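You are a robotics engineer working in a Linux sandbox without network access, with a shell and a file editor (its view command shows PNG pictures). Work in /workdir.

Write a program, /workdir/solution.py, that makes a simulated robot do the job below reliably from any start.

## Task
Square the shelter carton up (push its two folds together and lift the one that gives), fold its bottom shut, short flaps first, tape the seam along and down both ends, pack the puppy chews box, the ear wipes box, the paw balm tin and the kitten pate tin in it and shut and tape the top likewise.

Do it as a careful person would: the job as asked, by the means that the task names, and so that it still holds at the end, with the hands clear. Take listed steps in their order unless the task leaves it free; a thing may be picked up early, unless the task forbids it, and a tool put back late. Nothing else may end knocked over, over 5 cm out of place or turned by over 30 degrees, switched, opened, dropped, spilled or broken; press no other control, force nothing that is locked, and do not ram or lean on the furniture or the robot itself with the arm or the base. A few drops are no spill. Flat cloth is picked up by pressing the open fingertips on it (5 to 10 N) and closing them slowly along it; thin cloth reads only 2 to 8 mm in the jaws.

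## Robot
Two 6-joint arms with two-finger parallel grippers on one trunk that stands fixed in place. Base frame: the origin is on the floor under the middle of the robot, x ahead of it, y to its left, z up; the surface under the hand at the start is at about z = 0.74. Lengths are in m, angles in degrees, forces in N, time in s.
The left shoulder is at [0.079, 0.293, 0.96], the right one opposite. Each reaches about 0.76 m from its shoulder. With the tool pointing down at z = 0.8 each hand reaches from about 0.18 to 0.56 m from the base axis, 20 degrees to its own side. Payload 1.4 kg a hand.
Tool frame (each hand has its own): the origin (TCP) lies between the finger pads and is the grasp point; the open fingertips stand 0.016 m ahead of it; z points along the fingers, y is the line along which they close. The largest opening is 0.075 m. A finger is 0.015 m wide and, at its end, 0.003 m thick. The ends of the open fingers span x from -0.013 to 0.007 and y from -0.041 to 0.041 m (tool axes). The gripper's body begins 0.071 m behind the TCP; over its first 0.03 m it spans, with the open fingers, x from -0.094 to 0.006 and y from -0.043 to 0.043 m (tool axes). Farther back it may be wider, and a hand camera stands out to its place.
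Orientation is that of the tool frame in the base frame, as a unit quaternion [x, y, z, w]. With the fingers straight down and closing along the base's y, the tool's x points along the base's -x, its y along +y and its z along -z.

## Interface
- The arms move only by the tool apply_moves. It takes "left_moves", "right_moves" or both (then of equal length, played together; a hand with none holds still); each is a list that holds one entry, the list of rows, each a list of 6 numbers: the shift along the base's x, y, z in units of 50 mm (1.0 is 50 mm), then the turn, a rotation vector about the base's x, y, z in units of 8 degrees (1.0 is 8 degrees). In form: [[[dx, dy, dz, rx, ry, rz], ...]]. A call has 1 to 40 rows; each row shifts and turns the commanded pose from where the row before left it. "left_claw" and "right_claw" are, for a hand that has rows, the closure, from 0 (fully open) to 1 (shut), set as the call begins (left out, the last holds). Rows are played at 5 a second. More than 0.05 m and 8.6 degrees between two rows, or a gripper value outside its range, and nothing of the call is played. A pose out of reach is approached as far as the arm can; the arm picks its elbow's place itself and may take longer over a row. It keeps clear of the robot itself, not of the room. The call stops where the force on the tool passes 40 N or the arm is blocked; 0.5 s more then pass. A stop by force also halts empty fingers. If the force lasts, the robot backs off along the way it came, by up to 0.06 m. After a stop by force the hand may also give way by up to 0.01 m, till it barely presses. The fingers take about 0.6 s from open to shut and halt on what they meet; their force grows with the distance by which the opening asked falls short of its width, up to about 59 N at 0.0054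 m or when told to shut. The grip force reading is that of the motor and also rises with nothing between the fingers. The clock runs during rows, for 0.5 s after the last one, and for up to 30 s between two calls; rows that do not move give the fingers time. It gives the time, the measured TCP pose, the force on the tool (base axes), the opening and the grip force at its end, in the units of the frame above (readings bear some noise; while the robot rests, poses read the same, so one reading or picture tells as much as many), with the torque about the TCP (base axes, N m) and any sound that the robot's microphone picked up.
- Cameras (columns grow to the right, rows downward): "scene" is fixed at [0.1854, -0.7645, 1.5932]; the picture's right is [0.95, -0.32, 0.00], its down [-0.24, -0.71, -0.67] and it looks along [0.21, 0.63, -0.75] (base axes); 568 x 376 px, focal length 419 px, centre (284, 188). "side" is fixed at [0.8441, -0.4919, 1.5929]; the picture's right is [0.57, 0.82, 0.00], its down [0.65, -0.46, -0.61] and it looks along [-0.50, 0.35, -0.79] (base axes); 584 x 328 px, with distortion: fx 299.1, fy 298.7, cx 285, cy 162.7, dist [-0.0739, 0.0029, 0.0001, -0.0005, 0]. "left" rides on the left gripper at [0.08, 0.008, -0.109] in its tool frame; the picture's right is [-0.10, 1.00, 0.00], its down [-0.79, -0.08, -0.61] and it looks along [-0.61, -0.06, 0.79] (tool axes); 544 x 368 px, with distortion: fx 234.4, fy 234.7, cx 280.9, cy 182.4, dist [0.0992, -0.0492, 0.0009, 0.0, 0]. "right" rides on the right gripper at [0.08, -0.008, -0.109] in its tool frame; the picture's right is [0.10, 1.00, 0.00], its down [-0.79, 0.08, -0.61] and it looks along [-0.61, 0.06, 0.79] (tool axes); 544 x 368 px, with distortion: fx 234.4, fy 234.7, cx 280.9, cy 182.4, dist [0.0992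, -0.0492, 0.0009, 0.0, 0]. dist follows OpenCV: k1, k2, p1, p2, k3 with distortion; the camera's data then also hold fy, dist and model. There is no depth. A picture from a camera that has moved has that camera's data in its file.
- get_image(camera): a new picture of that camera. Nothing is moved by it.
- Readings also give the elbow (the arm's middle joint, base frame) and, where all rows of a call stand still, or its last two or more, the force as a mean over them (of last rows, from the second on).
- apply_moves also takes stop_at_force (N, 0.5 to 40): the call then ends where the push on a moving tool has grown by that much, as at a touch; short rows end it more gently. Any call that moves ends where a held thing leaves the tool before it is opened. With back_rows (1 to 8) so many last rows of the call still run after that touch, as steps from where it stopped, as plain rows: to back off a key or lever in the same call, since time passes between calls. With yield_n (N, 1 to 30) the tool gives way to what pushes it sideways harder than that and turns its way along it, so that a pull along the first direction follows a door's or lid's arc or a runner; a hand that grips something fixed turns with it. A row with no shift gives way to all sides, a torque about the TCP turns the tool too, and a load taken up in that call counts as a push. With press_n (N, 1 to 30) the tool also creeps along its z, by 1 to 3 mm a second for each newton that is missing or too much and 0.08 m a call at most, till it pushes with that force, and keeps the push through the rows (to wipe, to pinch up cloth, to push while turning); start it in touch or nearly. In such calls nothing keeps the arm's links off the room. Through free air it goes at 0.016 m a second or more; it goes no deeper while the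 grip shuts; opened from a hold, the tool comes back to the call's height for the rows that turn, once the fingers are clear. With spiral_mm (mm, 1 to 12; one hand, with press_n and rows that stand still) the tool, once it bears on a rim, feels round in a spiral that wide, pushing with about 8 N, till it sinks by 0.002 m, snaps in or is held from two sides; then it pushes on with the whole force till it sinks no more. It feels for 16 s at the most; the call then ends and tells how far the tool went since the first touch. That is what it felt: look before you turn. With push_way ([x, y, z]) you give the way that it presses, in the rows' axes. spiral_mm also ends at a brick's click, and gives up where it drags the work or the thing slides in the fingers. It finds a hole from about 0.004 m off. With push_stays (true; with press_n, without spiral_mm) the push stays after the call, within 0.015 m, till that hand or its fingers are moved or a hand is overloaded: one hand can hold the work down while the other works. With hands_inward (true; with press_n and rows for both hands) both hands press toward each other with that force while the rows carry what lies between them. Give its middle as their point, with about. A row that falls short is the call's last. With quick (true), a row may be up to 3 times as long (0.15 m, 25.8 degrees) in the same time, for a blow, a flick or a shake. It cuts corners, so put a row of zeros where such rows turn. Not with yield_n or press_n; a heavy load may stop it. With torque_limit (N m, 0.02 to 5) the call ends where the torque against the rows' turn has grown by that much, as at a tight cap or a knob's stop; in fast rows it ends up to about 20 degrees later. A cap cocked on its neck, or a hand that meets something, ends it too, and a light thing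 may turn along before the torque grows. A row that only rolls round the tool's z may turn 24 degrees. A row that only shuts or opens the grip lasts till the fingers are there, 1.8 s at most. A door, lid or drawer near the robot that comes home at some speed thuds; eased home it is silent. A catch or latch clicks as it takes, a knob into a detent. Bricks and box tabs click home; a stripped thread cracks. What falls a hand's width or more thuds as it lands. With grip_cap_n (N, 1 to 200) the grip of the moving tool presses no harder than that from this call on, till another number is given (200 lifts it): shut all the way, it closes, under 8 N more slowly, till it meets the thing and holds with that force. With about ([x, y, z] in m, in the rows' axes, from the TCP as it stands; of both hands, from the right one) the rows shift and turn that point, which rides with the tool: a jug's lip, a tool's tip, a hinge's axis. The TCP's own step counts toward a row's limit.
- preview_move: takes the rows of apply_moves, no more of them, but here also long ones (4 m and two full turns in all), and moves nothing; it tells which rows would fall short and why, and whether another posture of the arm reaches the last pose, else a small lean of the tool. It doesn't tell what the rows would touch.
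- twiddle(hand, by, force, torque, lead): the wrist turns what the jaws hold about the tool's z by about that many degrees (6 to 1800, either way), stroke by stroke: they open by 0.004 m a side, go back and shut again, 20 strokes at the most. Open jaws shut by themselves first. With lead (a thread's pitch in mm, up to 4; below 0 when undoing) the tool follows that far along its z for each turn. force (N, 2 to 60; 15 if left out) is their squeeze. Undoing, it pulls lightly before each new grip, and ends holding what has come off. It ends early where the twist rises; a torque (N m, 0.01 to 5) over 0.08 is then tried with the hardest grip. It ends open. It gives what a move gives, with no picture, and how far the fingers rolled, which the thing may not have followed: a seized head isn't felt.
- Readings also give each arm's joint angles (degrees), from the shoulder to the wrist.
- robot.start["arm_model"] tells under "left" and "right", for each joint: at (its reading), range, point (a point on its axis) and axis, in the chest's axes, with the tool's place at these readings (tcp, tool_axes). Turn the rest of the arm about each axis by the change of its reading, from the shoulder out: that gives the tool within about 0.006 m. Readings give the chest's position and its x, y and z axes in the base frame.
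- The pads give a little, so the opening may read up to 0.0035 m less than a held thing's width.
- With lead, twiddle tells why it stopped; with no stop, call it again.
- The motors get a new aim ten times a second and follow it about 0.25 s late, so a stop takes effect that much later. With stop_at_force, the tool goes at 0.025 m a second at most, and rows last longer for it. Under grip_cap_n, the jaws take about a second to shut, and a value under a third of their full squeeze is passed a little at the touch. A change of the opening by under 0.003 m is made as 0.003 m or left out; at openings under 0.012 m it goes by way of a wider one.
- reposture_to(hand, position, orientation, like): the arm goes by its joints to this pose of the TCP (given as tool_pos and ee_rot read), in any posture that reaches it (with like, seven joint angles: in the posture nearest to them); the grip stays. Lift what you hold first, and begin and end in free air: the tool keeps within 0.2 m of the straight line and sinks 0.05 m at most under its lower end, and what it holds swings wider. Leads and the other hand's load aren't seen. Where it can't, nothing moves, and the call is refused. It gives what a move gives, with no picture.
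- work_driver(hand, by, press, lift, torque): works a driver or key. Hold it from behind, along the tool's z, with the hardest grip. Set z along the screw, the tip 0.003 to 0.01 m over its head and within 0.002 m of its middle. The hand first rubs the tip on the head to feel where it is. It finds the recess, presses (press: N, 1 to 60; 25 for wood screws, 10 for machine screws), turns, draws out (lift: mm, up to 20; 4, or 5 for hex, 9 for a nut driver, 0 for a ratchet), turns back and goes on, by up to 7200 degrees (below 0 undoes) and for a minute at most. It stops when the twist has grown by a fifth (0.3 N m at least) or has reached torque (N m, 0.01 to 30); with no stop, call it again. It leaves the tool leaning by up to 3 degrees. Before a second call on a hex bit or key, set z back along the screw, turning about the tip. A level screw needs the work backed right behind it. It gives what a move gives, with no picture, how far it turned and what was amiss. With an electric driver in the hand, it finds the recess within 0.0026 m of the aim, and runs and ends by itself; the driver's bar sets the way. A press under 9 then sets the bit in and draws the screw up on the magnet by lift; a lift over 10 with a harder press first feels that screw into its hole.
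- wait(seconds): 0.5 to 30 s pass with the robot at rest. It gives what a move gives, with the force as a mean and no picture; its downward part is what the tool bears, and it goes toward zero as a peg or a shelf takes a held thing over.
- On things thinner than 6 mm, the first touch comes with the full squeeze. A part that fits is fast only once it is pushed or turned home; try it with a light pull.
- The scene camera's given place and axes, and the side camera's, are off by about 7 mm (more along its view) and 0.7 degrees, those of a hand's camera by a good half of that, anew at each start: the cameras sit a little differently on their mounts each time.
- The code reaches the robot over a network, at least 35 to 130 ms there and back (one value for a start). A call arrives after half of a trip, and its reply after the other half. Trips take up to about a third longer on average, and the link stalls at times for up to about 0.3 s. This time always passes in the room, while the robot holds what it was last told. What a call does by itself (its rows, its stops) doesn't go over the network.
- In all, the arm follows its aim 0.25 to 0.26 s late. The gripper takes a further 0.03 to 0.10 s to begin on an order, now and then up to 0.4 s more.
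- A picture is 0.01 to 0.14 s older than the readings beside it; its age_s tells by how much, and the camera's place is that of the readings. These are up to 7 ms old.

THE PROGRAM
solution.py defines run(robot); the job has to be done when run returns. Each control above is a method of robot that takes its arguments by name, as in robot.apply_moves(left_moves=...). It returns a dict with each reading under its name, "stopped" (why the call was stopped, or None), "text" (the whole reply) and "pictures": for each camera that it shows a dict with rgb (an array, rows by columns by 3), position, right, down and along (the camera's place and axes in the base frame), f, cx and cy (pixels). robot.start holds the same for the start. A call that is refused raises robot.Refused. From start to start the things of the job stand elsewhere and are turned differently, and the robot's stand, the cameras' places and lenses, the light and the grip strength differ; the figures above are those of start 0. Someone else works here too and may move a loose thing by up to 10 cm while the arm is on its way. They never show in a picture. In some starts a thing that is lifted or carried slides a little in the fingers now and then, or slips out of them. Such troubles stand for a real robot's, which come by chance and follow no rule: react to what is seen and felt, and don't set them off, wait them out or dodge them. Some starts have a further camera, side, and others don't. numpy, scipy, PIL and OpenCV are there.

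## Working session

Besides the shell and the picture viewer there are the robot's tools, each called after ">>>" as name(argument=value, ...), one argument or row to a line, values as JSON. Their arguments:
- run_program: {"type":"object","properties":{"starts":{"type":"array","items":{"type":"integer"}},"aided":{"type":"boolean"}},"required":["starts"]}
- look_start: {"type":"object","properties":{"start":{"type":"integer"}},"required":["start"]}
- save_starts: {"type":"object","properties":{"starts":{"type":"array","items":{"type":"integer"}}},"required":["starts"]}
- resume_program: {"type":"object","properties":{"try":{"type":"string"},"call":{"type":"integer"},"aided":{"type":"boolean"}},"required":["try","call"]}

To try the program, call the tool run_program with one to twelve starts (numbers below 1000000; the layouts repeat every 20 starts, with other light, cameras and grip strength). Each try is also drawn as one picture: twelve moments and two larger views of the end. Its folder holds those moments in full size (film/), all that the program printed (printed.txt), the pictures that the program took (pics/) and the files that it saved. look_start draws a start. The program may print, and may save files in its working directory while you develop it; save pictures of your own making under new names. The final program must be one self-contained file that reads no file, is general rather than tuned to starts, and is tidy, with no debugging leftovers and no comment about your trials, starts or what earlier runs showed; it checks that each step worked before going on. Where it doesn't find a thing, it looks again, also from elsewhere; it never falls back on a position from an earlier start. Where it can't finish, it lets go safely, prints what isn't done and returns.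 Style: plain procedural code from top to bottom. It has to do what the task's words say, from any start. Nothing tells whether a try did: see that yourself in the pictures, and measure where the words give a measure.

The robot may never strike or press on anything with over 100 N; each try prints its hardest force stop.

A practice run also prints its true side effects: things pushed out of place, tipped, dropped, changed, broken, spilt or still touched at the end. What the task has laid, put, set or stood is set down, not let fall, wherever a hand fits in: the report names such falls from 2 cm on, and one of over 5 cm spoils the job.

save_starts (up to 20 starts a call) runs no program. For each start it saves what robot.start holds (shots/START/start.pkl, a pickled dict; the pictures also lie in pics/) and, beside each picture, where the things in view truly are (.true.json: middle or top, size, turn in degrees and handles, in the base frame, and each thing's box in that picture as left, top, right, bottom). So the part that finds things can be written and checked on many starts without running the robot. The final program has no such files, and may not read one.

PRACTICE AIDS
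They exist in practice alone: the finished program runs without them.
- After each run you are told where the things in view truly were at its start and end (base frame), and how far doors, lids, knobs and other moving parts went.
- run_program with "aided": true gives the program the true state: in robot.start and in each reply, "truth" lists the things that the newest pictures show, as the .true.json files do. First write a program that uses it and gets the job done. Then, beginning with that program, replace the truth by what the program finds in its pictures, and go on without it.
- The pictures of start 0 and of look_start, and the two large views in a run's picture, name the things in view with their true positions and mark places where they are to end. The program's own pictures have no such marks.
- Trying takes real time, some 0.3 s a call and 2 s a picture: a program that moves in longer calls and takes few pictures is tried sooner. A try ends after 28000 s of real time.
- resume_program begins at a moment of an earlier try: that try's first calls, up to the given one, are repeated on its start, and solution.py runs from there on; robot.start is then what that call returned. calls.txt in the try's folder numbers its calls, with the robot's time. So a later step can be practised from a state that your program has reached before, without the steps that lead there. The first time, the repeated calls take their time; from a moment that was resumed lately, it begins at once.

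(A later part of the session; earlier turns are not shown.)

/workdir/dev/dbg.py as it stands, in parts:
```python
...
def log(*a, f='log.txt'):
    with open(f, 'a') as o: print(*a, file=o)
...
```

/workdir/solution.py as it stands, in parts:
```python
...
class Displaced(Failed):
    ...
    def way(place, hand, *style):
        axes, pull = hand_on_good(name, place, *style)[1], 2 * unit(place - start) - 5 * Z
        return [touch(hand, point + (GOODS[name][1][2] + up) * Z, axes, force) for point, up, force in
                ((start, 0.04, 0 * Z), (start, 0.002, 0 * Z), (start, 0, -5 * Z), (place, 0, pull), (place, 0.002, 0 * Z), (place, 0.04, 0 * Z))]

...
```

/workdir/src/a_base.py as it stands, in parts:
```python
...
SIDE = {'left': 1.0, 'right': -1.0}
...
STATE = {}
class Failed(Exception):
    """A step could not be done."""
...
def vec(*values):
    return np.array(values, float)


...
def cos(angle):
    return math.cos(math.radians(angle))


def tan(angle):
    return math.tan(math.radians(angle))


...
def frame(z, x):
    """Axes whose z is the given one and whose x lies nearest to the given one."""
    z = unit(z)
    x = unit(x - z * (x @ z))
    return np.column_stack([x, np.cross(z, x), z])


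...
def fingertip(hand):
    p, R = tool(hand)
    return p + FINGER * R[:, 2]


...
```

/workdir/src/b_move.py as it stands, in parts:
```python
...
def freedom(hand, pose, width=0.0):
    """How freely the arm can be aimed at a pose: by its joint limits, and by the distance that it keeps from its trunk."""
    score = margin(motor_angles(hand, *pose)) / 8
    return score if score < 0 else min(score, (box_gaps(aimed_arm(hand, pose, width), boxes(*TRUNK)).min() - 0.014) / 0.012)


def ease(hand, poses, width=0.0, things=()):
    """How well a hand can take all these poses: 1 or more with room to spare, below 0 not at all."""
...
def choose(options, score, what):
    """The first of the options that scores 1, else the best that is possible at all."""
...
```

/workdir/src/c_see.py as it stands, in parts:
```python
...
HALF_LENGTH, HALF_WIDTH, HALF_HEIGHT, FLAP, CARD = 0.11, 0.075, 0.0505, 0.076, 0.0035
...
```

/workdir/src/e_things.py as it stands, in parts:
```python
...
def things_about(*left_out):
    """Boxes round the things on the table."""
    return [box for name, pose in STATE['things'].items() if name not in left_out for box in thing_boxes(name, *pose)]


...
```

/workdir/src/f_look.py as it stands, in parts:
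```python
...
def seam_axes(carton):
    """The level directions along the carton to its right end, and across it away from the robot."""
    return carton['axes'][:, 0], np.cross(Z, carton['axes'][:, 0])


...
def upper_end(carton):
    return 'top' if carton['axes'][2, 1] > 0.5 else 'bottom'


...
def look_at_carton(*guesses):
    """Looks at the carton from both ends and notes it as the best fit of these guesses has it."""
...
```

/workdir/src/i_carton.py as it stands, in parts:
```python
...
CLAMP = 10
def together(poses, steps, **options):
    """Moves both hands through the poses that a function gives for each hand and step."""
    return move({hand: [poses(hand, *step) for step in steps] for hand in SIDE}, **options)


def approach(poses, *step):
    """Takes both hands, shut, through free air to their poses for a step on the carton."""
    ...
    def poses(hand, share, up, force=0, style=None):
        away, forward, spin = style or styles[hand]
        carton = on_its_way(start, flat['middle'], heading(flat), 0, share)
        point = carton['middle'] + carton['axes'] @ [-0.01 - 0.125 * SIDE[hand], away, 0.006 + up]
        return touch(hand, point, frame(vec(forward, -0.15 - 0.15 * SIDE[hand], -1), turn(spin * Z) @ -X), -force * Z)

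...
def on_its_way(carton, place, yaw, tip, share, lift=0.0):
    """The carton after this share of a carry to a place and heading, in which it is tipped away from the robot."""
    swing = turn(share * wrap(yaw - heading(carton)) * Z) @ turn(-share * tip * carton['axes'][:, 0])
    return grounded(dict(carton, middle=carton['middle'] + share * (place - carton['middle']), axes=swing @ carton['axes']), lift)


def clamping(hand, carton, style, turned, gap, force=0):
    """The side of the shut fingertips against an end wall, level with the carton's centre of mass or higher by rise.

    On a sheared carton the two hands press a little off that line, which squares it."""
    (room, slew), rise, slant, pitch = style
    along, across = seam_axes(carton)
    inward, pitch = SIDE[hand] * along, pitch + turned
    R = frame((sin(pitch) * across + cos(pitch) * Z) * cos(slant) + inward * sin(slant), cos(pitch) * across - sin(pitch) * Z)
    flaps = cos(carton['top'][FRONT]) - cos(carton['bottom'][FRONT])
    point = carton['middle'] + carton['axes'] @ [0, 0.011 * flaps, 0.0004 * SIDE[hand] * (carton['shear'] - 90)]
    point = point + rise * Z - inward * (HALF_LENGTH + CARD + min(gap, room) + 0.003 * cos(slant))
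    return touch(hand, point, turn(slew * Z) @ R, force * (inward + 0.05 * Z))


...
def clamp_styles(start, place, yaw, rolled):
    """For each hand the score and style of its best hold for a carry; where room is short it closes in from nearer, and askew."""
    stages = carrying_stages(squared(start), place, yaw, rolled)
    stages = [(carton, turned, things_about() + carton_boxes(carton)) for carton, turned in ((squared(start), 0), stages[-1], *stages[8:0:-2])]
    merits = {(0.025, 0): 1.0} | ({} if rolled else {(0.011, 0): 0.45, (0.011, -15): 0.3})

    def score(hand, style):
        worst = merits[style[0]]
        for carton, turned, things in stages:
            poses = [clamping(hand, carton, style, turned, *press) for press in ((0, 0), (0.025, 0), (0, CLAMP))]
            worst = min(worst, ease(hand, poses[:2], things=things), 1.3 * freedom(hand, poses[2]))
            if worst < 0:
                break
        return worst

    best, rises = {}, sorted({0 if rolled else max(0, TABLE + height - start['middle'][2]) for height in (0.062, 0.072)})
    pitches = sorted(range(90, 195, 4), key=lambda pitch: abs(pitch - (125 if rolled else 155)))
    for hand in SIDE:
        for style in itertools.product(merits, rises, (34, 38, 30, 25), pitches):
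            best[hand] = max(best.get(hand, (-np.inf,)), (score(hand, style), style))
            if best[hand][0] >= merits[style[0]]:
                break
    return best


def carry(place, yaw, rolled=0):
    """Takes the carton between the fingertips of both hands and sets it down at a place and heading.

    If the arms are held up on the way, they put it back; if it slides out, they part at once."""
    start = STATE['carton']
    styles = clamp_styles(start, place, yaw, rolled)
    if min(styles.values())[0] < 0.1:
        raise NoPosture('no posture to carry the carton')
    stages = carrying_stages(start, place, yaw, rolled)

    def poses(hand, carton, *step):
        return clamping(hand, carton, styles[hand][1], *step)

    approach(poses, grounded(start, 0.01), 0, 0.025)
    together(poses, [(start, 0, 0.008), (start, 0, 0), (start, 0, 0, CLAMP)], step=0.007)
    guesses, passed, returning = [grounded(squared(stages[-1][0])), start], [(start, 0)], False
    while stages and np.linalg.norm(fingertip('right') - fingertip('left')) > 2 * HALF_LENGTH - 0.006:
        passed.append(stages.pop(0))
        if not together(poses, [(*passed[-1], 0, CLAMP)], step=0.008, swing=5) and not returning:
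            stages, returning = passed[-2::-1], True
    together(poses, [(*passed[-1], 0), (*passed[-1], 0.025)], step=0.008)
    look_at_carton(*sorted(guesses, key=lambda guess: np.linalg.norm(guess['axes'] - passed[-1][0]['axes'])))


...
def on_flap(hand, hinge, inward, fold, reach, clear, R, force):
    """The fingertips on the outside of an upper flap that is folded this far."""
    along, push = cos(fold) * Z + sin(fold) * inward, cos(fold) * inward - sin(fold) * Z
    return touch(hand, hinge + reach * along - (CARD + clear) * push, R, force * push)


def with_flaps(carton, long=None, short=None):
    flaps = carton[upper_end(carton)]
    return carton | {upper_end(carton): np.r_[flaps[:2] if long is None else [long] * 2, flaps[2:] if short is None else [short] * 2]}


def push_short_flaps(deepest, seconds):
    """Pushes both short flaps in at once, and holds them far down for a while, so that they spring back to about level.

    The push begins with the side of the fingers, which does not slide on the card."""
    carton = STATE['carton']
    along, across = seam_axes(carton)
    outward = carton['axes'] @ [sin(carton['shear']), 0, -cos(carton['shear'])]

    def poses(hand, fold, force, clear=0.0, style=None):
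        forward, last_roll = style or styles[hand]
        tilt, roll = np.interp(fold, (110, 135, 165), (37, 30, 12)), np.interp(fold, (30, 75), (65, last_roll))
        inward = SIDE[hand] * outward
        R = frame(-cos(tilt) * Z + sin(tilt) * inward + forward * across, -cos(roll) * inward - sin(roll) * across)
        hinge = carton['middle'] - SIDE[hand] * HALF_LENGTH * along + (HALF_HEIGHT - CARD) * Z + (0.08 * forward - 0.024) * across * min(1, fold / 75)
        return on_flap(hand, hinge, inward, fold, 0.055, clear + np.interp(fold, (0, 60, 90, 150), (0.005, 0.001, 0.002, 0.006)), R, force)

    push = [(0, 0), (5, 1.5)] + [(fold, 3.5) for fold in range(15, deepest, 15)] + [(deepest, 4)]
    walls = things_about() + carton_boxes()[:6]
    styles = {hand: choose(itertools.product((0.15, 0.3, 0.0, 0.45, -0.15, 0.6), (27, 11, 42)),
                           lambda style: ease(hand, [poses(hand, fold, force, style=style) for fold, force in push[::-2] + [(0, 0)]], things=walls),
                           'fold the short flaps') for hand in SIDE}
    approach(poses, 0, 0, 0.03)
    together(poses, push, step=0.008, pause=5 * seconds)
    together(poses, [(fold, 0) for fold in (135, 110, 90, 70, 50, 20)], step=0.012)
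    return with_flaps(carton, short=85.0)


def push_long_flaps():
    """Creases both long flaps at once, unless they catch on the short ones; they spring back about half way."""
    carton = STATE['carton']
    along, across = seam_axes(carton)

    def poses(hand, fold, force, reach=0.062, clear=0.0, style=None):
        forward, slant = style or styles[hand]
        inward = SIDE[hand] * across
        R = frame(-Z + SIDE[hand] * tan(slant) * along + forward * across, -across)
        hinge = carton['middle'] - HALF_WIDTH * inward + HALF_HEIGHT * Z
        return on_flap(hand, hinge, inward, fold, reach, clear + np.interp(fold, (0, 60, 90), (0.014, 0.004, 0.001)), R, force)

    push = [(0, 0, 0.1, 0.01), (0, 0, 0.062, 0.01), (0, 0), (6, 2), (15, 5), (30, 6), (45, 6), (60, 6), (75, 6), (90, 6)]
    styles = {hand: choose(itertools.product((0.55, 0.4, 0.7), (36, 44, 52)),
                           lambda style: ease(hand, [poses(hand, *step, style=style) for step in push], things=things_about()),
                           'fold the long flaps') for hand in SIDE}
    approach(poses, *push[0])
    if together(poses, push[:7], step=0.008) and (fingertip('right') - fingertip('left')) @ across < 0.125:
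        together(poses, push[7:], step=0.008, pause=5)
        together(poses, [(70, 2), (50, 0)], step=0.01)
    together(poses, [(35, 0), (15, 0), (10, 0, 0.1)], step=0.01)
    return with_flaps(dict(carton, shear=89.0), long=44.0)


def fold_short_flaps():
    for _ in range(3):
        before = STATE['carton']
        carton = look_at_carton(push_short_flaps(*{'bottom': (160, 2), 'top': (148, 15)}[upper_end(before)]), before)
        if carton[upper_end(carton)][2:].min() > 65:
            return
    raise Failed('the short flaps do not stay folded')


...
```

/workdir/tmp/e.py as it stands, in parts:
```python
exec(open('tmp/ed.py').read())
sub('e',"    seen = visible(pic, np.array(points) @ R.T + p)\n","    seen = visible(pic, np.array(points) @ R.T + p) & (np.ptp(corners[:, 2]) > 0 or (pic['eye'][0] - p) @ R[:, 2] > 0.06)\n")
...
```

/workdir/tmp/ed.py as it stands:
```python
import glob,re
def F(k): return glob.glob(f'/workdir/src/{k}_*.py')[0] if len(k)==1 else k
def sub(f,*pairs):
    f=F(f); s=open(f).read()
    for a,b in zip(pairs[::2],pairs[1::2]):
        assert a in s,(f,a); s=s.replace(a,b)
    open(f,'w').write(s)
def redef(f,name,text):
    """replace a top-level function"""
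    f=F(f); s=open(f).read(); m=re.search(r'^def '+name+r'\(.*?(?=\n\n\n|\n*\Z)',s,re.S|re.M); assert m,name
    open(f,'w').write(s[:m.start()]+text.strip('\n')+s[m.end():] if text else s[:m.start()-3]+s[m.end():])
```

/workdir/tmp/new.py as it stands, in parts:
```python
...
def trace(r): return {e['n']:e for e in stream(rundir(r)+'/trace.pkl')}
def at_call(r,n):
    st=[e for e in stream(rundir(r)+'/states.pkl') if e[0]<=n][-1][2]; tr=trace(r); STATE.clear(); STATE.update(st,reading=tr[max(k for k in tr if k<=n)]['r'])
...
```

```bash
cd /workdir && cat > tmp/t1.py <<'E'
exec(open('tmp/lab.py').read())
tr=trace('076_41')
for n in (408,410,411,424,438):
    r=tr[n]['r']; print(n,{k:v for k,v in r.items() if k.startswith(('right','stop','out','heard'))})
E
python3 tmp/t1.py
```

```text
408 {'stopped': None, 'right_tool_pos': [0.3358, -0.273, 0.9046], 'right_ee_rot': [0.013, 0.946, 0.283, 0.158], 'right_contact_force': [0.0, -0.6, -0.5], 'right_ft_torque': [0.01, 0.0, 0.0], 'right_gripper_width': 0.0189, 'right_grip_force': 0.1, 'right_joint angles': [-14.0, 1.9, 0.0, 125.9, 40.1, 53.9, -8.5], 'right_elbow': [0.0879, -0.3071, 1.224], "right joints allow a turn about the tool's z of": [130.0, -110.0]}
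410 {'stopped': 'stopped in row 15 (right hand): the force on the tool passed its limit at 49 N (the readings are from after the stop); the commanded pose is now the measured one', 'right_tool_pos': [0.3449, -0.24, 0.874], 'right_ee_rot': [-0.048, 0.973, 0.153, 0.168], 'right_contact_force': [-1.7, -3.2, 0.7], 'right_ft_torque': [0.07, -0.01, -0.09], 'right_gripper_width': 0.0, 'right_grip_force': 0.1, 'right_joint angles': [2.0, 1.2, 0.0, 130.1, 28.9, 72.4, -0.5], 'right_elbow': [0.085, -0.2991, 1.224], "right joints allow a turn about the tool's z of": [120.0, -120.0], 'stops so far': '1, the hardest at 49 N', 'stopped in row 15 (right hand)': 'the force on the tool passed its limit at 49 N (the readings are from after the stop); the commanded pose is now the measured one'}
411 {'stopped': 'stopped in row 4 (right hand): the force on the tool passed its limit at 64 N (the readings are from after the stop); the commanded pose is now the measured one', 'right_tool_pos': [0.3486, -0.2431, 0.8605], 'right_ee_rot': [-0.078, 0.972, 0.124, 0.182], 'right_contact_force': [-1.4, 0.0, -1.0], 'right_ft_torque': [0.03, 0.02, 0.04], 'right_gripper_width': 0.0, 'right_grip_force': 0.1, 'right_joint angles': [3.5, 2.1, 0.0, 132.1, 24.6, 75.7, -2.9], 'right_elbow': [0.0901, -0.2981, 1.2242], "right joints allow a turn about the tool's z of": [130.0, -120.0], 'stops so far': '2, the hardest at 64 N', 'stopped in row 4 (right hand)': 'the force on the tool passed its limit at 64 N (the readings are from after the stop); the commanded pose is now the measured one'}
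424 {'stopped': 'stopped in row 14 (right hand): the force on the tool passed its limit at 51 N (the readings are from after the stop); the commanded pose is now the measured one', 'right_tool_pos': [0.3407, -0.2389, 0.8804], 'right_ee_rot': [-0.055, 0.977, 0.188, 0.085], 'right_contact_force': [-0.8, -0.8, 0.1], 'right_ft_torque': [0.0, 0.01, -0.02], 'right_gripper_width': 0.0, 'right_grip_force': 0.0, 'right_joint angles': [0.4, 8.5, 0.0, 120.4, 41.8, 68.0, -4.2], 'right_elbow': [0.119, -0.2998, 1.2211], "right joints allow a turn about the tool's z of": [130.0, -120.0], 'stops so far': '3, the hardest at 64 N', 'stopped in row 14 (right hand)': 'the force on the tool passed its limit at 51 N (the readings are from after the stop); the commanded pose is now the measured one'}
438 {'stopped': 'stopped in row 15 (right hand): the force on the tool passed its limit at 49 N (the readings are from after the stop); the commanded pose is now the measured one', 'right_tool_pos': [0.3403, -0.2362, 0.8806], 'right_ee_rot': [-0.053, 0.976, 0.191, 0.091], 'right_contact_force': [-0.8, -0.4, -0.7], 'right_ft_torque': [-0.01, 0.02, -0.02], 'right_gripper_width': 0.0, 'right_grip_force': 0.0, 'right_joint angles': [0.6, 7.9, 0.0, 121.2, 40.8, 67.7, -3.5], 'right_elbow': [0.1158, -0.2991, 1.2211], "right joints allow a turn about the tool's z of": [130.0, -120.0], 'stops so far': '5, the hardest at 64 N', 'stopped in row 15 (right hand)': 'the force on the tool passed its limit at 49 N (the readings are from after the stop); the commanded pose is now the measured one'}
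```

View /workdir/runs/076_start41/film.png

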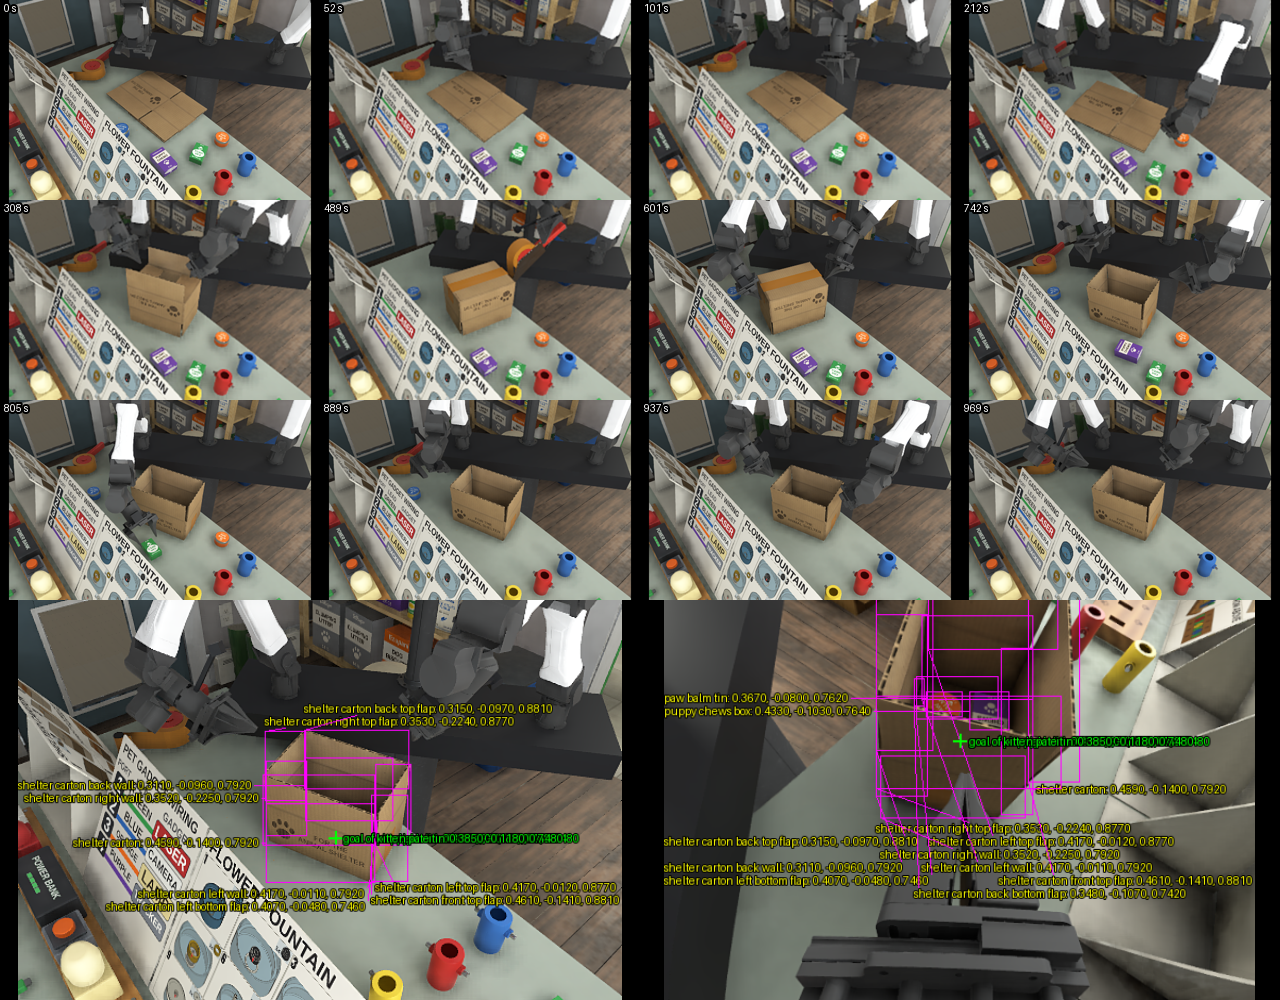

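```bash
cd /workdir && cat > tmp/e1.py <<'E'
exec(open('tmp/ed.py').read())
sub('i','(room, slew), rise, slant, pitch = style','(climb, slew), rise, slant, pitch = style',
'point = point + rise * Z - inward * (HALF_LENGTH + CARD + min(gap, room) + 0.003 * cos(slant))',
'point = point + (rise + np.interp(gap, (0.008, 0.025), (0, climb))) * Z - inward * (HALF_LENGTH + CARD + gap + 0.003 * cos(slant))',
'it closes in from nearer, and askew.','it comes from above, and askew.',
'merits = {(0.025, 0): 1.0} | ({} if rolled else {(0.011, 0): 0.45, (0.011, -15): 0.3})','merits = {(0, 0): 1.0} | ({} if rolled else {(0.06, 0): 0.45, (0.06, -15): 0.3})',
'''for press in ((0, 0), (0.025, 0), (0, CLAMP))]
            worst = min(worst, ease(hand, poses[:2], things=things), 1.3 * freedom(hand, poses[2]))''',
'''for press in ((0, 0), (0.025, 0), (0, CLAMP))]
            worst = min(worst, ease(hand, poses[:2], things=things), 1.3 * freedom(hand, poses[2]))''',
"together(poses, [(*passed[-1], 0), (*passed[-1], 0.025)], step=0.008)","together(poses, [(*passed[-1], gap) for gap in (0, 0.008, 0.025)], step=0.009)")
E
python3 tmp/e1.py; cat > tmp/t1.py <<'E'
exec(open('tmp/lab.py').read())
at_call('075_41',234)
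c0=STATE['carton']
for dx,dy in ((0,0),(0.012,0),(0,-0.015),(0.012,-0.015)):
  o=[]
  for yaw in (35,39,43,47):
    c=on_its_way(c0,c0['middle']+vec(dx,dy,0),yaw,0,1); STATE['carton']=c
    t=time.time(); s=clamp_styles(c,STATE['bench'],yaw*.6,0); o.append((round(float(s['right'][0]),2),s['right'][1], round(float(ease('right',[clamping('right',c,s['right'][1],0,0.008)])),1)))
  print(dx,dy,o)
E
python3 tmp/t1.py; for d in runs/07[0-6]_*; do grep -A3 -E "^## (6|16) fold" $d/log.txt | grep -o -E " [bt]-?[0-9],-?[0-9],-?[0-9]+,-?[0-9]+" | uniq | tr '\n' ' '; done; echo; cat src/f_look.py
```

```text
0 0 [(0.84, ((0, 0), 0, 25, 130), 3.3), (0.45, ((0.06, 0), 0, 25, 154), 1.6), (0.45, ((0.06, 0), 0, 25, 154), 1.1), (0.45, ((0.06, 0), 0, 25, 150), 0.7)]
0.012 0 [(0.61, ((0, 0), 0, 25, 102), 1.5), (0.45, ((0.06, 0), 0, 25, 154), 0.6), (0.45, ((0.06, 0), 0, 25, 154), 0.1), (0.4, ((0.06, 0), 0, 25, 150), -0.4)]
0 -0.015 [(0.45, ((0.06, 0), 0, 25, 154), 0.8), (0.45, ((0.06, 0), 0, 25, 154), 0.2), (0.45, ((0.06, 0), 0, 25, 154), -0.3), (0.3, ((0.06, -15), 0, 25, 162), 0.3)]
0.012 -0.015 [(0.45, ((0.06, 0), 0, 25, 154), -0.2), (0.39, ((0.06, 0), 0, 25, 146), -0.6), (0.3, ((0.06, -15), 0, 25, 162), -0.4), (0.28, ((0.06, -15), 0, 25, 162), -0.8)]
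 b-2,-2,156,152  t2,2,0,0  b0,0,155,158  t3,0,0,0  t1,1,138,142  b0,0,0,0  t0,1,0,0  b0,0,0,0  t0,1,0,0  b0,0,155,155  t3,1,0,0  t1,1,138,145  b0,0,155,155  t3,0,0,0  b0,0,0,0  t1,0,0,0  b0,0,0,0  t1,0,0,0  b-2,-1,156,157  t1,0,0,0  t1,0,-1,0  t1,0,139,141  b0,0,0,0  t1,0,0,0  b0,0,0,0  t1,0,0,0  b0,0,155,155  t3,0,0,0  b0,0,155,156  t3,0,0,0  t1,1,138,143  b-2,-1,154,156  t2,0,0,0  t0,1,-1,0  t0,1,138,147  b0,0,156,155  t3,0,0,0  b0,0,0,0  t1,1,0,0  b0,0,0,0  t1,1,0,0  b0,0,155,154  t2,1,0,0  b0,0,0,0  t1,0,0,0  b0,0,0,0  t1,0,0,0  b0,0,155,156  t1,0,0,0  t1,0,139,142  b0,0,155,156  t4,0,0,0  b0,0,0,0  t1,0,0,0  b0,0,0,0  t1,0,0,0  b0,-1,156,154  t2,0,0,0  t1,1,138,147  b0,-1,155,155  t3,0,0,0  t1,1,139,146  b0,0,0,0  t1,0,0,0  b0,0,0,0  t1,0,0,0  b0,0,155,155  t3,0,0,0  t1,0,139,145  b0,0,0,0  t1,0,0,0  b0,0,0,0  t1,0,0,0  b0,0,155,154  t4,0,0,0  t0,1,139,148  b0,0,155,155  t1,0,0,0  t1,1,139,146  b0,0,0,0  t1,0,0,0  b0,0,0,0  t1,0,0,0  b-2,-2,155,154  t3,0,0,0  t1,1,138,146  b0,0,0,0  t1,0,0,0  b0,0,0,0  t1,0,0,0  b-2,-2,156,154  t2,0,0,0  b0,0,156,154  t2,0,0,0  t-4,6,2,2 


# ---------------------------------------------------------------- looking

def look_from(hand, target, eyes, claw=None, up=None):
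    """Takes a picture of target from the first of these places that the hand's camera can get to.

    The gripper hides the picture's lower part; up is the side that should stay in view."""
    present = joints_for(hand, *STATE['aim'][hand])
    other, shape = body(OTHER[hand], *tool(OTHER[hand])), boxes(*obstacles())

    def score(pose):
        balls = body(hand, *pose, 0.075)
        return min(margin(motor_angles(hand, *pose)) / 10, min(box_gaps(balls, shape).min(), ball_gap(balls, other)) / 0.04)

    def rolls(eye):
        sight = unit(target - eye)
        poses = [viewing(eye, target, turn(roll * sight) @ frame(sight, vec(-1, 0.1, 0))[:, 0]) for roll in range(0, 360, 15)]
        return sorted(poses, key=lambda pose: np.abs(joints_for(hand, *pose) - present).max() if up is None else -pose[1][:, 0] @ up)

    travel(hand, choose((pose for eye in eyes for pose in rolls(eye)), score, 'look'), claw)
    STATE['last look'] = photograph(hand)
    return STATE['last look']


def around(target, bearing, rise, distance):
    """Places round a target, those nearest to the wanted bearing, angle of rise and distance first."""
    changes = sorted(itertools.product(range(-4, 5), (0, 1, -1, 2), (0, 1, -1, 2)), key=lambda change: np.abs(change).sum())
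    return [target + (distance + 0.04 * c) * turn((bearing + 25 * a) * Z) @ [cos(rise + 10 * b), 0, sin(rise + 10 * b)]
            for a, b, c in changes]


def bearing_to(hand, point):
    return atan(0.3 * SIDE[hand] - point[1], 0.06 - point[0])


def survey():
    """Calibrates the arms and finds the table, the carton, the tape gun and the goods."""
    pics = [prepared(name, raw) for name, raw in STATE['robot'].start['pictures'].items()]
    STATE['carton'] = find_flat_carton(pics)
    find_table(pics, STATE['carton']['middle'])
    rest('right')
    for _ in range(2):
        pics = []
        for hand in SIDE:
            for pose in survey_poses(hand, STATE['carton']['middle'], 8):
                travel(hand, pose, claw=1)
                pics += photograph(hand)
            rest(hand)
        pics += photograph(*fixed_cameras())
        if calibrate(pics) > 0.55:
            break
    else:
        raise Failed('the flat carton is not found')
    pics, middle = [located(pic) for pic in pics], STATE['carton']['middle']
    find_table(pics, middle)
    pics = [pic for pic in pics if pic['name'] not in SIDE]
    leftward = np.cross(Z, STATE['inward'])
    if not spot(pics, GUN, middle - 0.3 * leftward, 0.4):
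        STATE['things'][GUN] = middle - 0.3 * leftward, np.eye(3)
    for across, up in ((0.45, -leftward), (0.45, leftward), (0.25, leftward)):
        target = middle + across * leftward
        pics += look_from('left', target, around(target, bearing_to('left', target), 70, 0.36), claw=0, up=up)
    for name in GOODS:
        if spot(pics, name, middle + 0.2 * leftward, 0.38) < 0.5:
            search(name)
    find_bystanders(pics)


def search(name):
    """Looks for a thing all along the table."""
    leftward = np.cross(Z, STATE['inward'])
    middle = STATE['edge'] + 0.18 * STATE['inward']
    pics = []
    for hand, across in (('right', -0.25), ('right', 0.0), ('left', 0.2), ('left', 0.4)):
        rest(OTHER[hand])
        target = middle + across * leftward
        pics += look_from(hand, target, around(target, bearing_to(hand, target), 80, 0.4))
    if not spot(pics + photograph(*fixed_cameras()), name, middle + 0.1 * leftward, 0.55):
        raise Failed(f'the {name} is not found')


def look_at(name):
    """Takes a fresh look at a thing on the table and at the goods round it, if need be from elsewhere too."""
    for aside in (0, 70, -70):
        target = STATE['things'][name][0]
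        hand = 'left' if target[1] > 0.05 else 'right'
        if target[1] > -0.4:
            rest(OTHER[hand])
        eyes = around(target, bearing_to(hand, target) + aside, 75 - abs(aside) / 4, 0.32 if name == GUN else 0.27)
        pics = look_from(hand, target, eyes, claw=0)
        for other, (place, _) in STATE['things'].items():
            if other not in (name, GUN) and visible(pics[0], drum(0.03, [0], place)).all():
                spot(pics, other, place, 0.14, least=0.7)
        share = spot(pics, name, target, 0.32 if name == GUN else 0.16)
        if share > 0.6 and np.linalg.norm(STATE['things'][name][0] - target) < 0.05:
            return
    search(name)


def seam_axes(carton):
    """The level directions along the carton to its right end, and across it away from the robot."""
    return carton['axes'][:, 0], np.cross(Z, carton['axes'][:, 0])


def heading(carton):
    across = seam_axes(carton)[1]
    return atan(across[1], across[0])


def upper_end(carton):
    return 'top' if carton['axes'][2, 1] > 0.5 else 'bottom'


def grounded(carton, lift=0.0):
    """The carton with its lowest point this far above the table."""
    middles, axes, halves = panels(carton)
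    lowest = (middles[:, 2] - (np.abs(axes[:, :, 2]) * halves).sum(1)).min()
    return dict(carton, middle=carton['middle'] + (TABLE + lift - lowest) * Z)


def fit_carton(pics, guess):
    """Fits the carton's place, its shear and its upper flaps to its outline; also tells what share of the outline agrees."""
    end = upper_end(guess)
    spread = np.r_[0.03, 0.03, 10, 0.3 if guess['shear'] < 5 else 6, [2 + 13 * abs(guess['axes'][2, 1])] * 4]

    def changed(x):
        return grounded(shifted(guess, x) | {'shear': guess['shear'] + x[3], end: guess[end] + x[4:]})

    def misfit(x):
        shape = panels(changed(x))
        return np.concatenate([outline_misfit(pic, shape, match) for pic, match in zip(pics, matches)]) * 4 / reach

    x = np.zeros(8)
    for reach in (28, 18, 12, 8, 5, 4):
        matches = [match_outline(pic, panels(changed(x)), reach) for pic in pics]
        x = solve(misfit, x, spread, 2, trust=0.2)
    carton = changed(x)
    return carton, (4 + np.sum(np.abs(misfit(x)) < 2)) / (8 + sum(len(outline(pic, panels(carton))[0]) for pic in pics))


def card_covered(pics, carton):
    """By how much card outweighs all else in those parts of the pictures that this carton would cover."""
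    total = 0
    for pic in pics:
        rows, columns = np.indices(pic['warm'].shape)[:, ::5, ::5].reshape(2, -1)
        sights = rays(pic, np.column_stack([columns, rows]))
        lengths = box_hits(pic['eye'][0], sights, panels(carton))
        covered = np.isfinite(lengths)
        covered[covered] = ~robot_before(pic, sights[covered], lengths[covered])
        total += np.sign(pic['warm'][rows, columns][covered] - 0.35).sum()
    return total


def relocated(pics, guess):
    """The guess put where the pictures show most card."""
    middles, axes, halves = panels(guess)
    corners = np.vstack([block(half) @ part + middle - guess['middle'] for middle, part, half in zip(middles, axes, halves)])
    card, seen = top_view(pics, guess['middle'][2] - TABLE, 'card')
    place, swing = best_place((card ** 2 - 0.3) * (seen > 0) * on_work_strip(GRID, -0.05), [corners], range(-60, 61, 5), 0.02)
    return grounded(dict(guess, middle=place, axes=swing @ guess['axes']))


def look_at_carton(*guesses):
    """Looks at the carton from both ends and notes it as the best fit of these guesses has it."""
    guesses, pics = guesses or [STATE['carton']], []
    STATE['carton'], middle, slew = guesses[0], guesses[0]['middle'], max(0, heading(guesses[0]))
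    for attempt in range(2):
        for hand in sorted(SIDE, key=lambda hand: SIDE[hand] * (tool(hand)[0] - middle)[1]):
            pics += look_from(hand, middle, around(middle, SIDE[hand] * (110 + 35 * attempt) + slew, 48 + 12 * attempt, 0.37))
        pics += photograph('scene')
        fits = [fit_carton(pics, guess) for guess in guesses]
        if max(share for _, share in fits) < 0.6:
            fits += [fit_carton(pics, relocated(pics, guess)) for guess in guesses]
        fits = [carton for carton, share in fits if share > 0.55 - 0.1 * attempt]
        if fits:
            STATE['carton'], STATE['last look'] = max(fits, key=lambda carton: card_covered(pics, carton)), pics
            return STATE['carton']
    raise Failed('the carton is not recognised')


def shift_between(carton, other):
    return max(np.linalg.norm(carton['middle'] - other['middle']), 0.14 * abs(sin(heading(carton) - heading(other))))


def check_carton(tolerance=0.01):
    """Makes sure by the fixed camera that the carton still stands where it is noted, unless that view has just proved misleading."""
    if not STATE.pop('false alarm', False):
        seen, share = fit_carton(photograph('scene'), STATE['carton'])
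        if share < 0.3 or shift_between(seen, STATE['carton']) > tolerance:
            raise Displaced('the carton does not stay where it is seen')
```

```bash
cd /workdir && cat > tmp/e1.py <<'E'
exec(open('tmp/ed.py').read())
sub('i','''for press in ((0, 0), (0.025, 0), (0, CLAMP))]
            worst = min(worst, ease(hand, poses[:2], things=things), 1.3 * freedom(hand, poses[2]))''',
'''for press in ((0, CLAMP), (0, 0), (0.025, 0), (0.008, 0))]
            worst = min(worst, 1.3 * freedom(hand, poses[0]), ease(hand, poses[1:], things=things))''',
'''    approach(poses, 0, 0, 0.03)
    together(poses, push, step=0.008, pause=5 * seconds)
''','''    approach(poses, 0, 0, 0.03)
    if not together(poses, push[:4], step=0.008) or (fingertip('right') - fingertip('left')) @ along > 2 * HALF_LENGTH - 0.005:
        together(poses, [(0, 0), (0, 0, 0.02)], step=0.012)
        return carton
    together(poses, push[4:], step=0.008, pause=5 * seconds)
''',
'''"""Pushes both short flaps in at once, and holds them far down for a while, so that they spring back to about level.

    The push begins with the side of the fingers, which does not slide on the card."""''',
'''"""Pushes both short flaps in at once, unless they catch, and holds them far down for a while, so that they spring back to about level.

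    The push begins with the side of the fingers, which does not slide on the card."""''')
redef('i','push_long_flaps','''
def approach_long_flaps(steps):
    """Takes each hand to its long flap, turned as suits all these steps; returns the function that gives their poses."""
    carton = STATE['carton']
    along, across = seam_axes(carton)

    def poses(hand, fold, force, reach=0.062, clear=0.0, style=None):
        forward, slant = style or styles[hand]
        inward = SIDE[hand] * across
        R = frame(-Z + SIDE[hand] * tan(slant) * along + forward * across, -across)
        hinge = carton['middle'] - HALF_WIDTH * inward + HALF_HEIGHT * Z
        return on_flap(hand, hinge, inward, fold, reach, clear + np.interp(fold, (0, 60, 90), (0.014, 0.004, 0.001)), R, force)

    styles = {hand: choose(itertools.product((0.55, 0.4, 0.7), (36, 44, 52)),
                           lambda style: ease(hand, [poses(hand, *step, style=style) for step in steps], things=things_about()),
                           'fold the long flaps') for hand in SIDE}
    approach(poses, *steps[0])
    return poses


def spread_long_flaps():
    """Bends both long flaps a little outward, so that the short ones pass between them."""
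    spread = [(0, 0, 0.1, -0.06), (0, 0, 0.055, -0.06), (-17, -4, 0.055, -0.036)]
    together(approach_long_flaps(spread), spread + spread[1::-1], step=0.008)
    look_at_carton(with_flaps(STATE['carton'], long=-3.0))


def push_long_flaps():
    """Creases both long flaps at once, unless they catch on the short ones; they spring back about half way."""
    carton = STATE['carton']
    first = min(0, *carton[upper_end(carton)][:2])
    push = [(first, 0, 0.1, 0.01), (first, 0, 0.062, 0.01), (0, 0), (6, 2), (15, 5), (30, 6), (45, 6), (60, 6), (75, 6), (90, 6)]
    poses = approach_long_flaps(push)
    if together(poses, push[:7], step=0.008) and (fingertip('right') - fingertip('left')) @ seam_axes(carton)[1] < 0.125:
        together(poses, push[7:], step=0.008, pause=5)
        together(poses, [(70, 2), (50, 0)], step=0.01)
    together(poses, [(35, 0), (15, 0), (10, 0, 0.1)], step=0.01)
    return with_flaps(dict(carton, shear=89.0), long=44.0)
''')
sub('i','''            return
    raise Failed('the short flaps do not stay folded')''','''            return
        if carton[upper_end(carton)][2:].min() < 30:
            spread_long_flaps()
    raise Failed('the short flaps do not stay folded')''')
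E
python3 tmp/e1.py; grep -n "HALF_LENGTH *[,=].*=" src/*.py | head -3; python3 build.py 20 from=076_41 step=16; grep -n "push_short\|push_long" tmp/mock.py | cut -c1-220
```

```text
src/c_see.py:153:HALF_LENGTH, HALF_WIDTH, HALF_HEIGHT, FLAP, CARD = 0.11, 0.075, 0.0505, 0.076, 0.0035
resume 076_start41 call 406
```

>>> resume_program(
  try="076_start41",
  call=406,
  aided=true,
)

```text
start 41: the program ran to its end; ended at 1217 s after 134 calls; force stops 0; side effects: none; picture: runs/077_start41/film.png
truly, at the start (base frame, m): shelter carton middle [0.35, -0.124, 0.742], turned -125.0 degrees; puppy chews box middle [0.606, -0.095, 0.757], turned 137.0 degrees; shelter carton inside top [0.313, -0.099, 0.818], turned -125.0 degrees; ear wipes box middle [0.547, 0.02, 0.753], turned -105.0 degrees; paw balm tin middle [0.468, 0.097, 0.755], turned 69.0 degrees; kitten pate tin middle [0.505, -0.274, 0.757], turned 88.0 degrees; shelter carton back wall middle [0.264, -0.247, 0.751], turned to 178.0 degrees (shut 90.0, open 0.0); shelter carton back top flap middle [0.337, -0.298, 0.751], turned to 0.0 degrees (shut 90.0, open 0.0); shelter carton back bottom flap middle [0.191, -0.196, 0.751], turned to 0.0 degrees (shut 90.0, open 0.0); shelter carton front top flap middle [0.423, -0.175, 0.742], turned to 0.0 degrees (shut 90.0, open 0.0); shelter carton left wall middle [0.37, -0.095, 0.748], turned to 2.0 degrees (shut 90.0, open 0.0); shelter carton left top flap middle [0.44, -0.144, 0.748], turned to 0.0 degrees (shut 90.0, open 0.0); shelter carton front bottom flap middle [0.277, -0.073, 0.742], turned to 0.0 degrees (shut 90.0, open 0.0); shelter carton left bottom flap middle [0.3, -0.047, 0.748], turned to 0.0 degrees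 (shut 90.0, open 0.0); red tape gun middle [0.135, -0.513, 0.769], turned -19.0 degrees; wiring chart middle [0.607, -0.393, 0.873], turned 50.0 degrees
truly, at the end (base frame, m): shelter carton middle [0.414, -0.116, 0.792], turned -57.0 degrees; ear wipes box middle [0.619, 0.018, 0.753], turned -103.0 degrees; paw balm tin middle [0.304, -0.14, 0.762], turned 172.0 degrees; kitten pate tin middle [0.358, -0.22, 0.764], turned 124.0 degrees; red tape gun middle [0.128, -0.52, 0.769], turned -18.0 degrees; shelter carton left top flap middle [0.31, -0.097, 0.839], turned to 90.0 degrees (shut 90.0, open 0.0); shelter carton left wall middle [0.289, -0.065, 0.792], turned to 89.7 degrees (shut 90.0, open 0.0); shelter carton back top flap middle [0.318, -0.18, 0.843], turned to 90.3 degrees (shut 90.0, open 0.0); shelter carton front top flap middle [0.383, -0.137, 0.843], turned to 90.3 degrees (shut 90.0, open 0.0); shelter carton left bottom flap middle [0.31, -0.097, 0.745], turned to 89.7 degrees (shut 90.0, open 0.0); shelter carton back wall middle [0.286, -0.201, 0.792], turned to 90.3 degrees (shut 90.0, open 0.0); shelter carton right top flap middle [0.391, -0.22, 0.839], turned to 90.0 degrees (shut 90.0, open 0.0); shelter carton back bottom flap middle [0.318, -0.18, 0.742], turned to 90.0 degrees (shut 90.0, open 0.0); shelter carton front bottom flap middle [0.383, -0.137, 0.742], turned to 90.0 degrees (shut 90.0, open 0.0); leaflet middle [0.379, -0.662, 0.873], turned -130.0 degrees; shelter carton right wall middle [0.412, -0.252, 0.792], turned to 89.7 degrees (shut 90.0, open 0.0)
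truly, parts that move: shelter carton back wall turns from 90 (shut) to 0 (open) degrees: 178 at the start, 90.2 to 178 on the way, 90.3 at the end; shelter carton back top flap turns from 90 (shut) to 0 (open) degrees: 0 at the start, -1.6 to 90.4 on the way, 90.3 at the end; shelter carton back bottom flap turns from 90 (shut) to 0 (open) degrees: 0 at the start, 0 to 90.4 on the way, 90 at the end; shelter carton front top flap turns from 90 (shut) to 0 (open) degrees: 0 at the start, -19.4 to 90.4 on the way, 90.3 at the end; shelter carton left wall turns from 90 (shut) to 0 (open) degrees: 2 at the start, 2 to 89.8 on the way, 89.7 at the end; shelter carton left top flap turns from 90 (shut) to 0 (open) degrees: 0 at the start, -1 to 138.6 on the way, 90 at the end; shelter carton front bottom flap turns from 90 (shut) to 0 (open) degrees: 0 at the start, 0 to 90.4 on the way, 90 at the end; shelter carton left bottom flap turns from 90 (shut) to 0 (open) degrees: 0 at the start, 0 to 90.9 on the way, 89.7 at the end
```

```bash
cd /workdir && cat runs/077_start41/sum.txt; grep -v "^##    roller" runs/077_start41/log.txt | grep -v travel | head -24 | cut -c1-175
```

```text
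[16@406][17@438][18@450][19@470]   483 gauge 0,-1,5,4,1 -> 2,1,2,0,-3
[20@530]END @540 t1217
## 16 fold the short top flaps @406 t912
410 push_short_flaps |l 410,-18,883 F3,13,6 |r 346,-231,879 F-4,-14,6 | C 383,-124,792 y-16 p90 r0 s90 b90,90,90,90 t-4,6,2,2
411 push_short_flaps |l 422,9,893 F1,0,0 |r 338,-259,893 F-1,0,-1 | C 382,-124,792 y-17 p90 r0 s90 b90,90,90,90 t-4,6,1,1
## look 0.73 err -3,0,0 y-0 s1 f0,-1,-2,0 TRUE C 382,-124,792 y-17 p90 r0 s90 b90,90,90,90 t-4,6,1,1
   *420 spread_long_flaps chews moved -13,16,0
   *420 spread_long_flaps balm moved -15,10,0
420 spread_long_flaps |l 348,-115,943 F-1,0,-1 |r 408,-136,939 F1,-1,-1 | C 373,-113,792 y-11 p90 r0 s90 b90,90,90,90 t-6,-2,1,1
## look 0.70 err -2,0,0 y0 s1 f1,1,-2,0 TRUE C 373,-113,792 y-11 p90 r0 s90 b90,90,90,90 t-6,-2,1,1
429 push_short_flaps |l 385,-25,891 F1,4,3 |r 349,-205,888 F-2,-4,1 | C 373,-113,792 y-11 p90 r-0 s90 b90,90,90,90 t-6,-2,25,24
430 push_short_flaps |l 375,-41,800 F-1,-2,4 |r 347,-182,800 F-1,4,7 | C 373,-114,792 y-11 p90 r0 s90 b90,90,90,90 t-6,-2,139,138
431 push_short_flaps |l 375,-41,800 F-1,-2,4 |r 347,-182,800 F0,3,6 | C 373,-114,792 y-11 p90 r-0 s90 b90,90,90,90 t-6,-2,139,138
432 push_short_flaps |l 375,-41,800 F0,-2,4 |r 347,-182,800 F0,3,6 | C 373,-114,792 y-11 p90 r0 s90 b90,90,90,90 t-6,-2,139,138
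433 push_short_flaps |l 387,-17,895 F2,-1,0 |r 348,-212,892 F-2,0,0 | C 373,-114,792 y-11 p90 r-0 s90 b90,90,90,90 t-6,-2,84,84
## look 0.72 err -2,0,0 y0 s1 f1,0,2,4 TRUE C 373,-114,792 y-11 p90 r-0 s90 b90,90,90,90 t-6,-2,84,84
## 17 fold the long top flaps @438 t989
   *442 push_long_flaps pate moved -12,7,0
442 push_long_flaps |l 326,-104,890 F-5,2,3 |r 412,-129,891 F5,-2,5 | C 369,-115,792 y-13 p90 r-0 s90 b90,90,90,90 t38,39,86,86
443 push_long_flaps |l 347,-109,846 F-3,0,6 |r 388,-124,847 F1,0,6 | C 369,-115,792 y-13 p90 r-0 s90 b90,90,90,90 t90,90,90,90
444 push_long_flaps |l 338,-107,891 F0,0,1 |r 404,-125,890 F-1,0,-1 | C 369,-115,792 y-13 p90 r-0 s90 b90,90,90,90 t50,50,87,87
445 push_long_flaps |l 298,-99,946 F0,-1,-1 |r 441,-131,942 F1,0,-1 | C 369,-115,792 y-13 p90 r-0 s90 b90,90,90,90 t47,47,87,87
## look 0.70 err -3,0,0 y-0 s1 f-1,2,-1,2 TRUE C 369,-115,792 y-13 p90 r-0 s90 b90,90,90,90 t47,47,87,87
## 18 turn the seam toward the gun @450 t1014
454 carry |l 396,-7,813 F-1,9,-1 |r 338,-226,823 F-1,-9,1 | C 369,-116,792 y-14 p90 r-0 s90 b90,90,90,90 t47,47,87,87
455 carry |l 397,-8,816 F2,8,-3 |r 337,-226,826 F-2,-7,-2 | C 369,-116,795 y-15 p90 r0 s90 b90,90,90,90 t47,47,87,87
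```

```bash
cd /workdir && cat tmp/rl.py; python3 tmp/rl.py 075 077 | cut -c1-230; grep "roller" runs/077_start41/log.txt | cut -c1-120
```

```text
"""rl.py RUNS: per taping pass, the roller's true lateral error minus gauge residual, and along errors"""
import sys,glob,re
for d in sorted(sum((glob.glob(f'/workdir/runs/{r}*') for r in sys.argv[1:]),[])):
    for part in open(d+'/log.txt').read().split(' gauge ')[1:]:
        g=int(part.split('\n')[0].split(',')[-1]); rows=[[list(map(int,x.split(','))) for x in m] for m in re.findall(r'roller (\S+) err (\S+) true (\S+) trim (\S+)',part)]
        def at(f): r=[x for x in rows if f(x[0])]; return r
        o=[]
        for nm,f in (('R',lambda a:a[0]>120 and a[1]<0),('top',lambda a:abs(a[0])<110),('L',lambda a:a[0]<-120 and a[1]<0)):
            r=at(f)
            if r: v=[x[2][1] for x in r]; o.append(f'{nm} {min(v)}..{max(v)}')
        print(d.split('/')[-1].replace('start',''),'g',g,*o,'| edge',[f'{x[1][0]}/{x[2][0]}' for x in at(lambda a:-111<a[0]<-95 and a[1]==12)],'n',len(rows))
075_16 g -7 R -4..-3 top -11..-3 L -5..-1 | edge ['1/3'] n 19
075_16 g -6 R -4..0 top -9..1 L -6..0 | edge ['2/7'] n 20
075_18 g 5 R -4..-3 top -6..-1 L -2..2 | edge ['2/2'] n 20
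075_18 g 2 R -6..-1 top -7..-3 L -6..-2 | edge ['0/3'] n 19
075_19 g 1 R -4..-1 top -7..-1 L -4..0 | edge ['0/-2'] n 22
075_19 g 0 R -9..-5 top -11..-3 L -3..-1 | edge ['3/4'] n 21
075_31 g 2 R -6..-4 top -11..-2 L -4..0 | edge ['3/4'] n 19
075_31 g 1 R -6..-3 top -7..-1 L 0..3 | edge ['3/7'] n 20
075_34 g 3 R -3..1 top -11..-1 L -7..-2 | edge ['3/6'] n 22
075_34 g 2 R -4..-2 top -14..-1 L -5..-2 | edge ['2/10'] n 22
075_35 g -1 R -10..-3 top -12..-2 L -11..5 | edge ['3/2'] n 22
075_35 g 0 R -7..-3 top -10..-2 L -6..-3 | edge ['3/7'] n 22
075_41 g 2 R -5..-2 top -10..-3 L -7..0 | edge ['-2/1'] n 20
077_41 g -3 R -8..0 top -7..-1 L -8..-3 | edge ['3/6'] n 21
##    roller 138,-52 err -1,-7,0 true 0,-8,-2 trim 0,0,0 felt 0,0,0
##    roller 138,-52 err -2,-2,0 true 1,-3,-2 trim 1,6,0 felt 0,0,0
##    roller 126,-52 err 5,-3,0 true 6,-3,-2 trim 1,6,0 felt 0,0,0
##    roller 126,-10 err 6,-5,-4 true 6,-5,-6 trim 1,6,0 felt 3,0,0
##    roller 126,-10 err 5,-4,0 true 6,-5,-2 trim 1,9,3 felt 3,0,0
##    roller 128,-8 err 3,0,2 true 4,0,0 trim 1,9,3 felt 3,0,0
##    roller 126,12 err 4,2,3 true 6,0,1 trim 1,9,3 felt 3,0,0
##    roller 104,16 err 4,0,2 true 6,-2,0 trim 1,9,3 felt 3,0,0
##    roller 104,12 err 5,-1,1 true 5,-2,0 trim 1,9,3 felt 3,0,0
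##    roller 50,12 err 12,2,2 true 14,-1,0 trim 1,9,3 felt 3,0,1
##    roller 50,12 err 5,0,3 true 7,-2,0 trim -7,8,3 felt 3,0,1
##    roller 0,12 err 5,-2,3 true 7,-6,1 trim -7,8,3 felt 3,0,1
##    roller -70,12 err 3,-3,5 true 6,-5,3 trim -7,8,3 felt 0,0,1
##    roller -106,12 err 3,-3,6 true 6,-7,3 trim -7,8,3 felt 0,0,1
##    roller -110,15 err -8,1,1 true -5,-4,-4 trim -7,8,3 felt 0,0,1
##    roller -134,14 err -10,1,-1 true -7,-3,-5 trim -7,8,3 felt 0,0,1
##    roller -134,14 err -1,-1,0 true 1,-4,-4 trim 1,7,5 felt 0,0,1
##    roller -134,-11 err -2,0,0 true 2,-3,-4 trim 1,7,5 felt 0,0,1
##    roller -126,-11 err 0,-1,0 true 1,-7,-4 trim 1,7,5 felt 0,0,1
##    roller -126,-52 err -2,-2,2 true 1,-8,-1 trim 1,7,5 felt -3,0,1
##    roller -138,-52 err -3,-2,1 true 2,-8,-3 trim 1,7,5 felt -3,0,1
```

```bash
cd /workdir && cat > tmp/rl2.py <<'E'
import sys,glob,re,numpy as np,collections
D=collections.defaultdict(list)
for d in sorted(sum((glob.glob(f'/workdir/runs/{r}*') for r in sys.argv[1:]),[])):
    for part in open(d+'/log.txt').read().split(' gauge ')[1:]:
        last=None
        for m in re.findall(r'roller (\S+) err (\S+) true (\S+) trim (\S+)',part):
            r=[list(map(int,x.split(','))) for x in m]
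            if m[0]!=last: D[m[0]].append((r[1][1],r[2][1],r[3][1]))
            last=m[0]
for k,v in D.items():
    v=np.array(v); print(k,len(v),'err %.1f true %.1f sd %.1f [%d %d] trim %.1f'%(v[:,0].mean(),v[:,1].mean(),v[:,1].std(),v[:,1].min(),v[:,1].max(),v[:,2].mean()))
E
python3 tmp/rl2.py 073 074 075 077
```

```text
138,-52 24 err -2.4 true -6.6 sd 3.2 [-14 -1] trim 0.0
126,-52 24 err 0.0 true -4.7 sd 2.6 [-11 1] trim 1.2
126,-10 24 err -2.1 true -6.6 sd 4.4 [-17 0] trim 1.1
128,-8 24 err -0.5 true -4.0 sd 2.7 [-10 1] trim 2.2
126,12 24 err 0.0 true -4.3 sd 2.8 [-10 0] trim 2.2
104,16 24 err -0.8 true -4.8 sd 2.4 [-10 -1] trim 2.3
104,12 24 err -2.0 true -6.9 sd 3.3 [-13 -1] trim 2.3
50,12 24 err 2.2 true -3.9 sd 3.4 [-13 1] trim 2.8
0,12 24 err 0.6 true -6.4 sd 3.9 [-18 -1] trim 0.8
-70,12 24 err -1.0 true -7.5 sd 4.7 [-21 -1] trim 0.8
-108,12 10 err -1.7 true -10.2 sd 6.8 [-23 -1] trim 1.5
-108,14 10 err 7.5 true -1.8 sd 9.2 [-12 16] trim 3.3
-134,14 24 err -0.7 true -7.1 sd 8.2 [-28 1] trim -0.8
-134,-11 24 err 0.0 true -5.4 sd 7.1 [-25 2] trim -0.2
-126,-11 24 err -1.4 true -7.0 sd 6.8 [-26 0] trim -0.2
-126,-52 24 err -0.7 true -6.5 sd 6.1 [-24 1] trim 0.3
-138,-52 24 err 0.5 true -4.8 sd 7.1 [-24 5] trim 0.5
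-106,12 14 err -3.6 true -8.6 sd 2.9 [-14 -3] trim 0.9
-110,15 14 err 0.6 true -3.3 sd 2.7 [-8 2] trim 0.9
```

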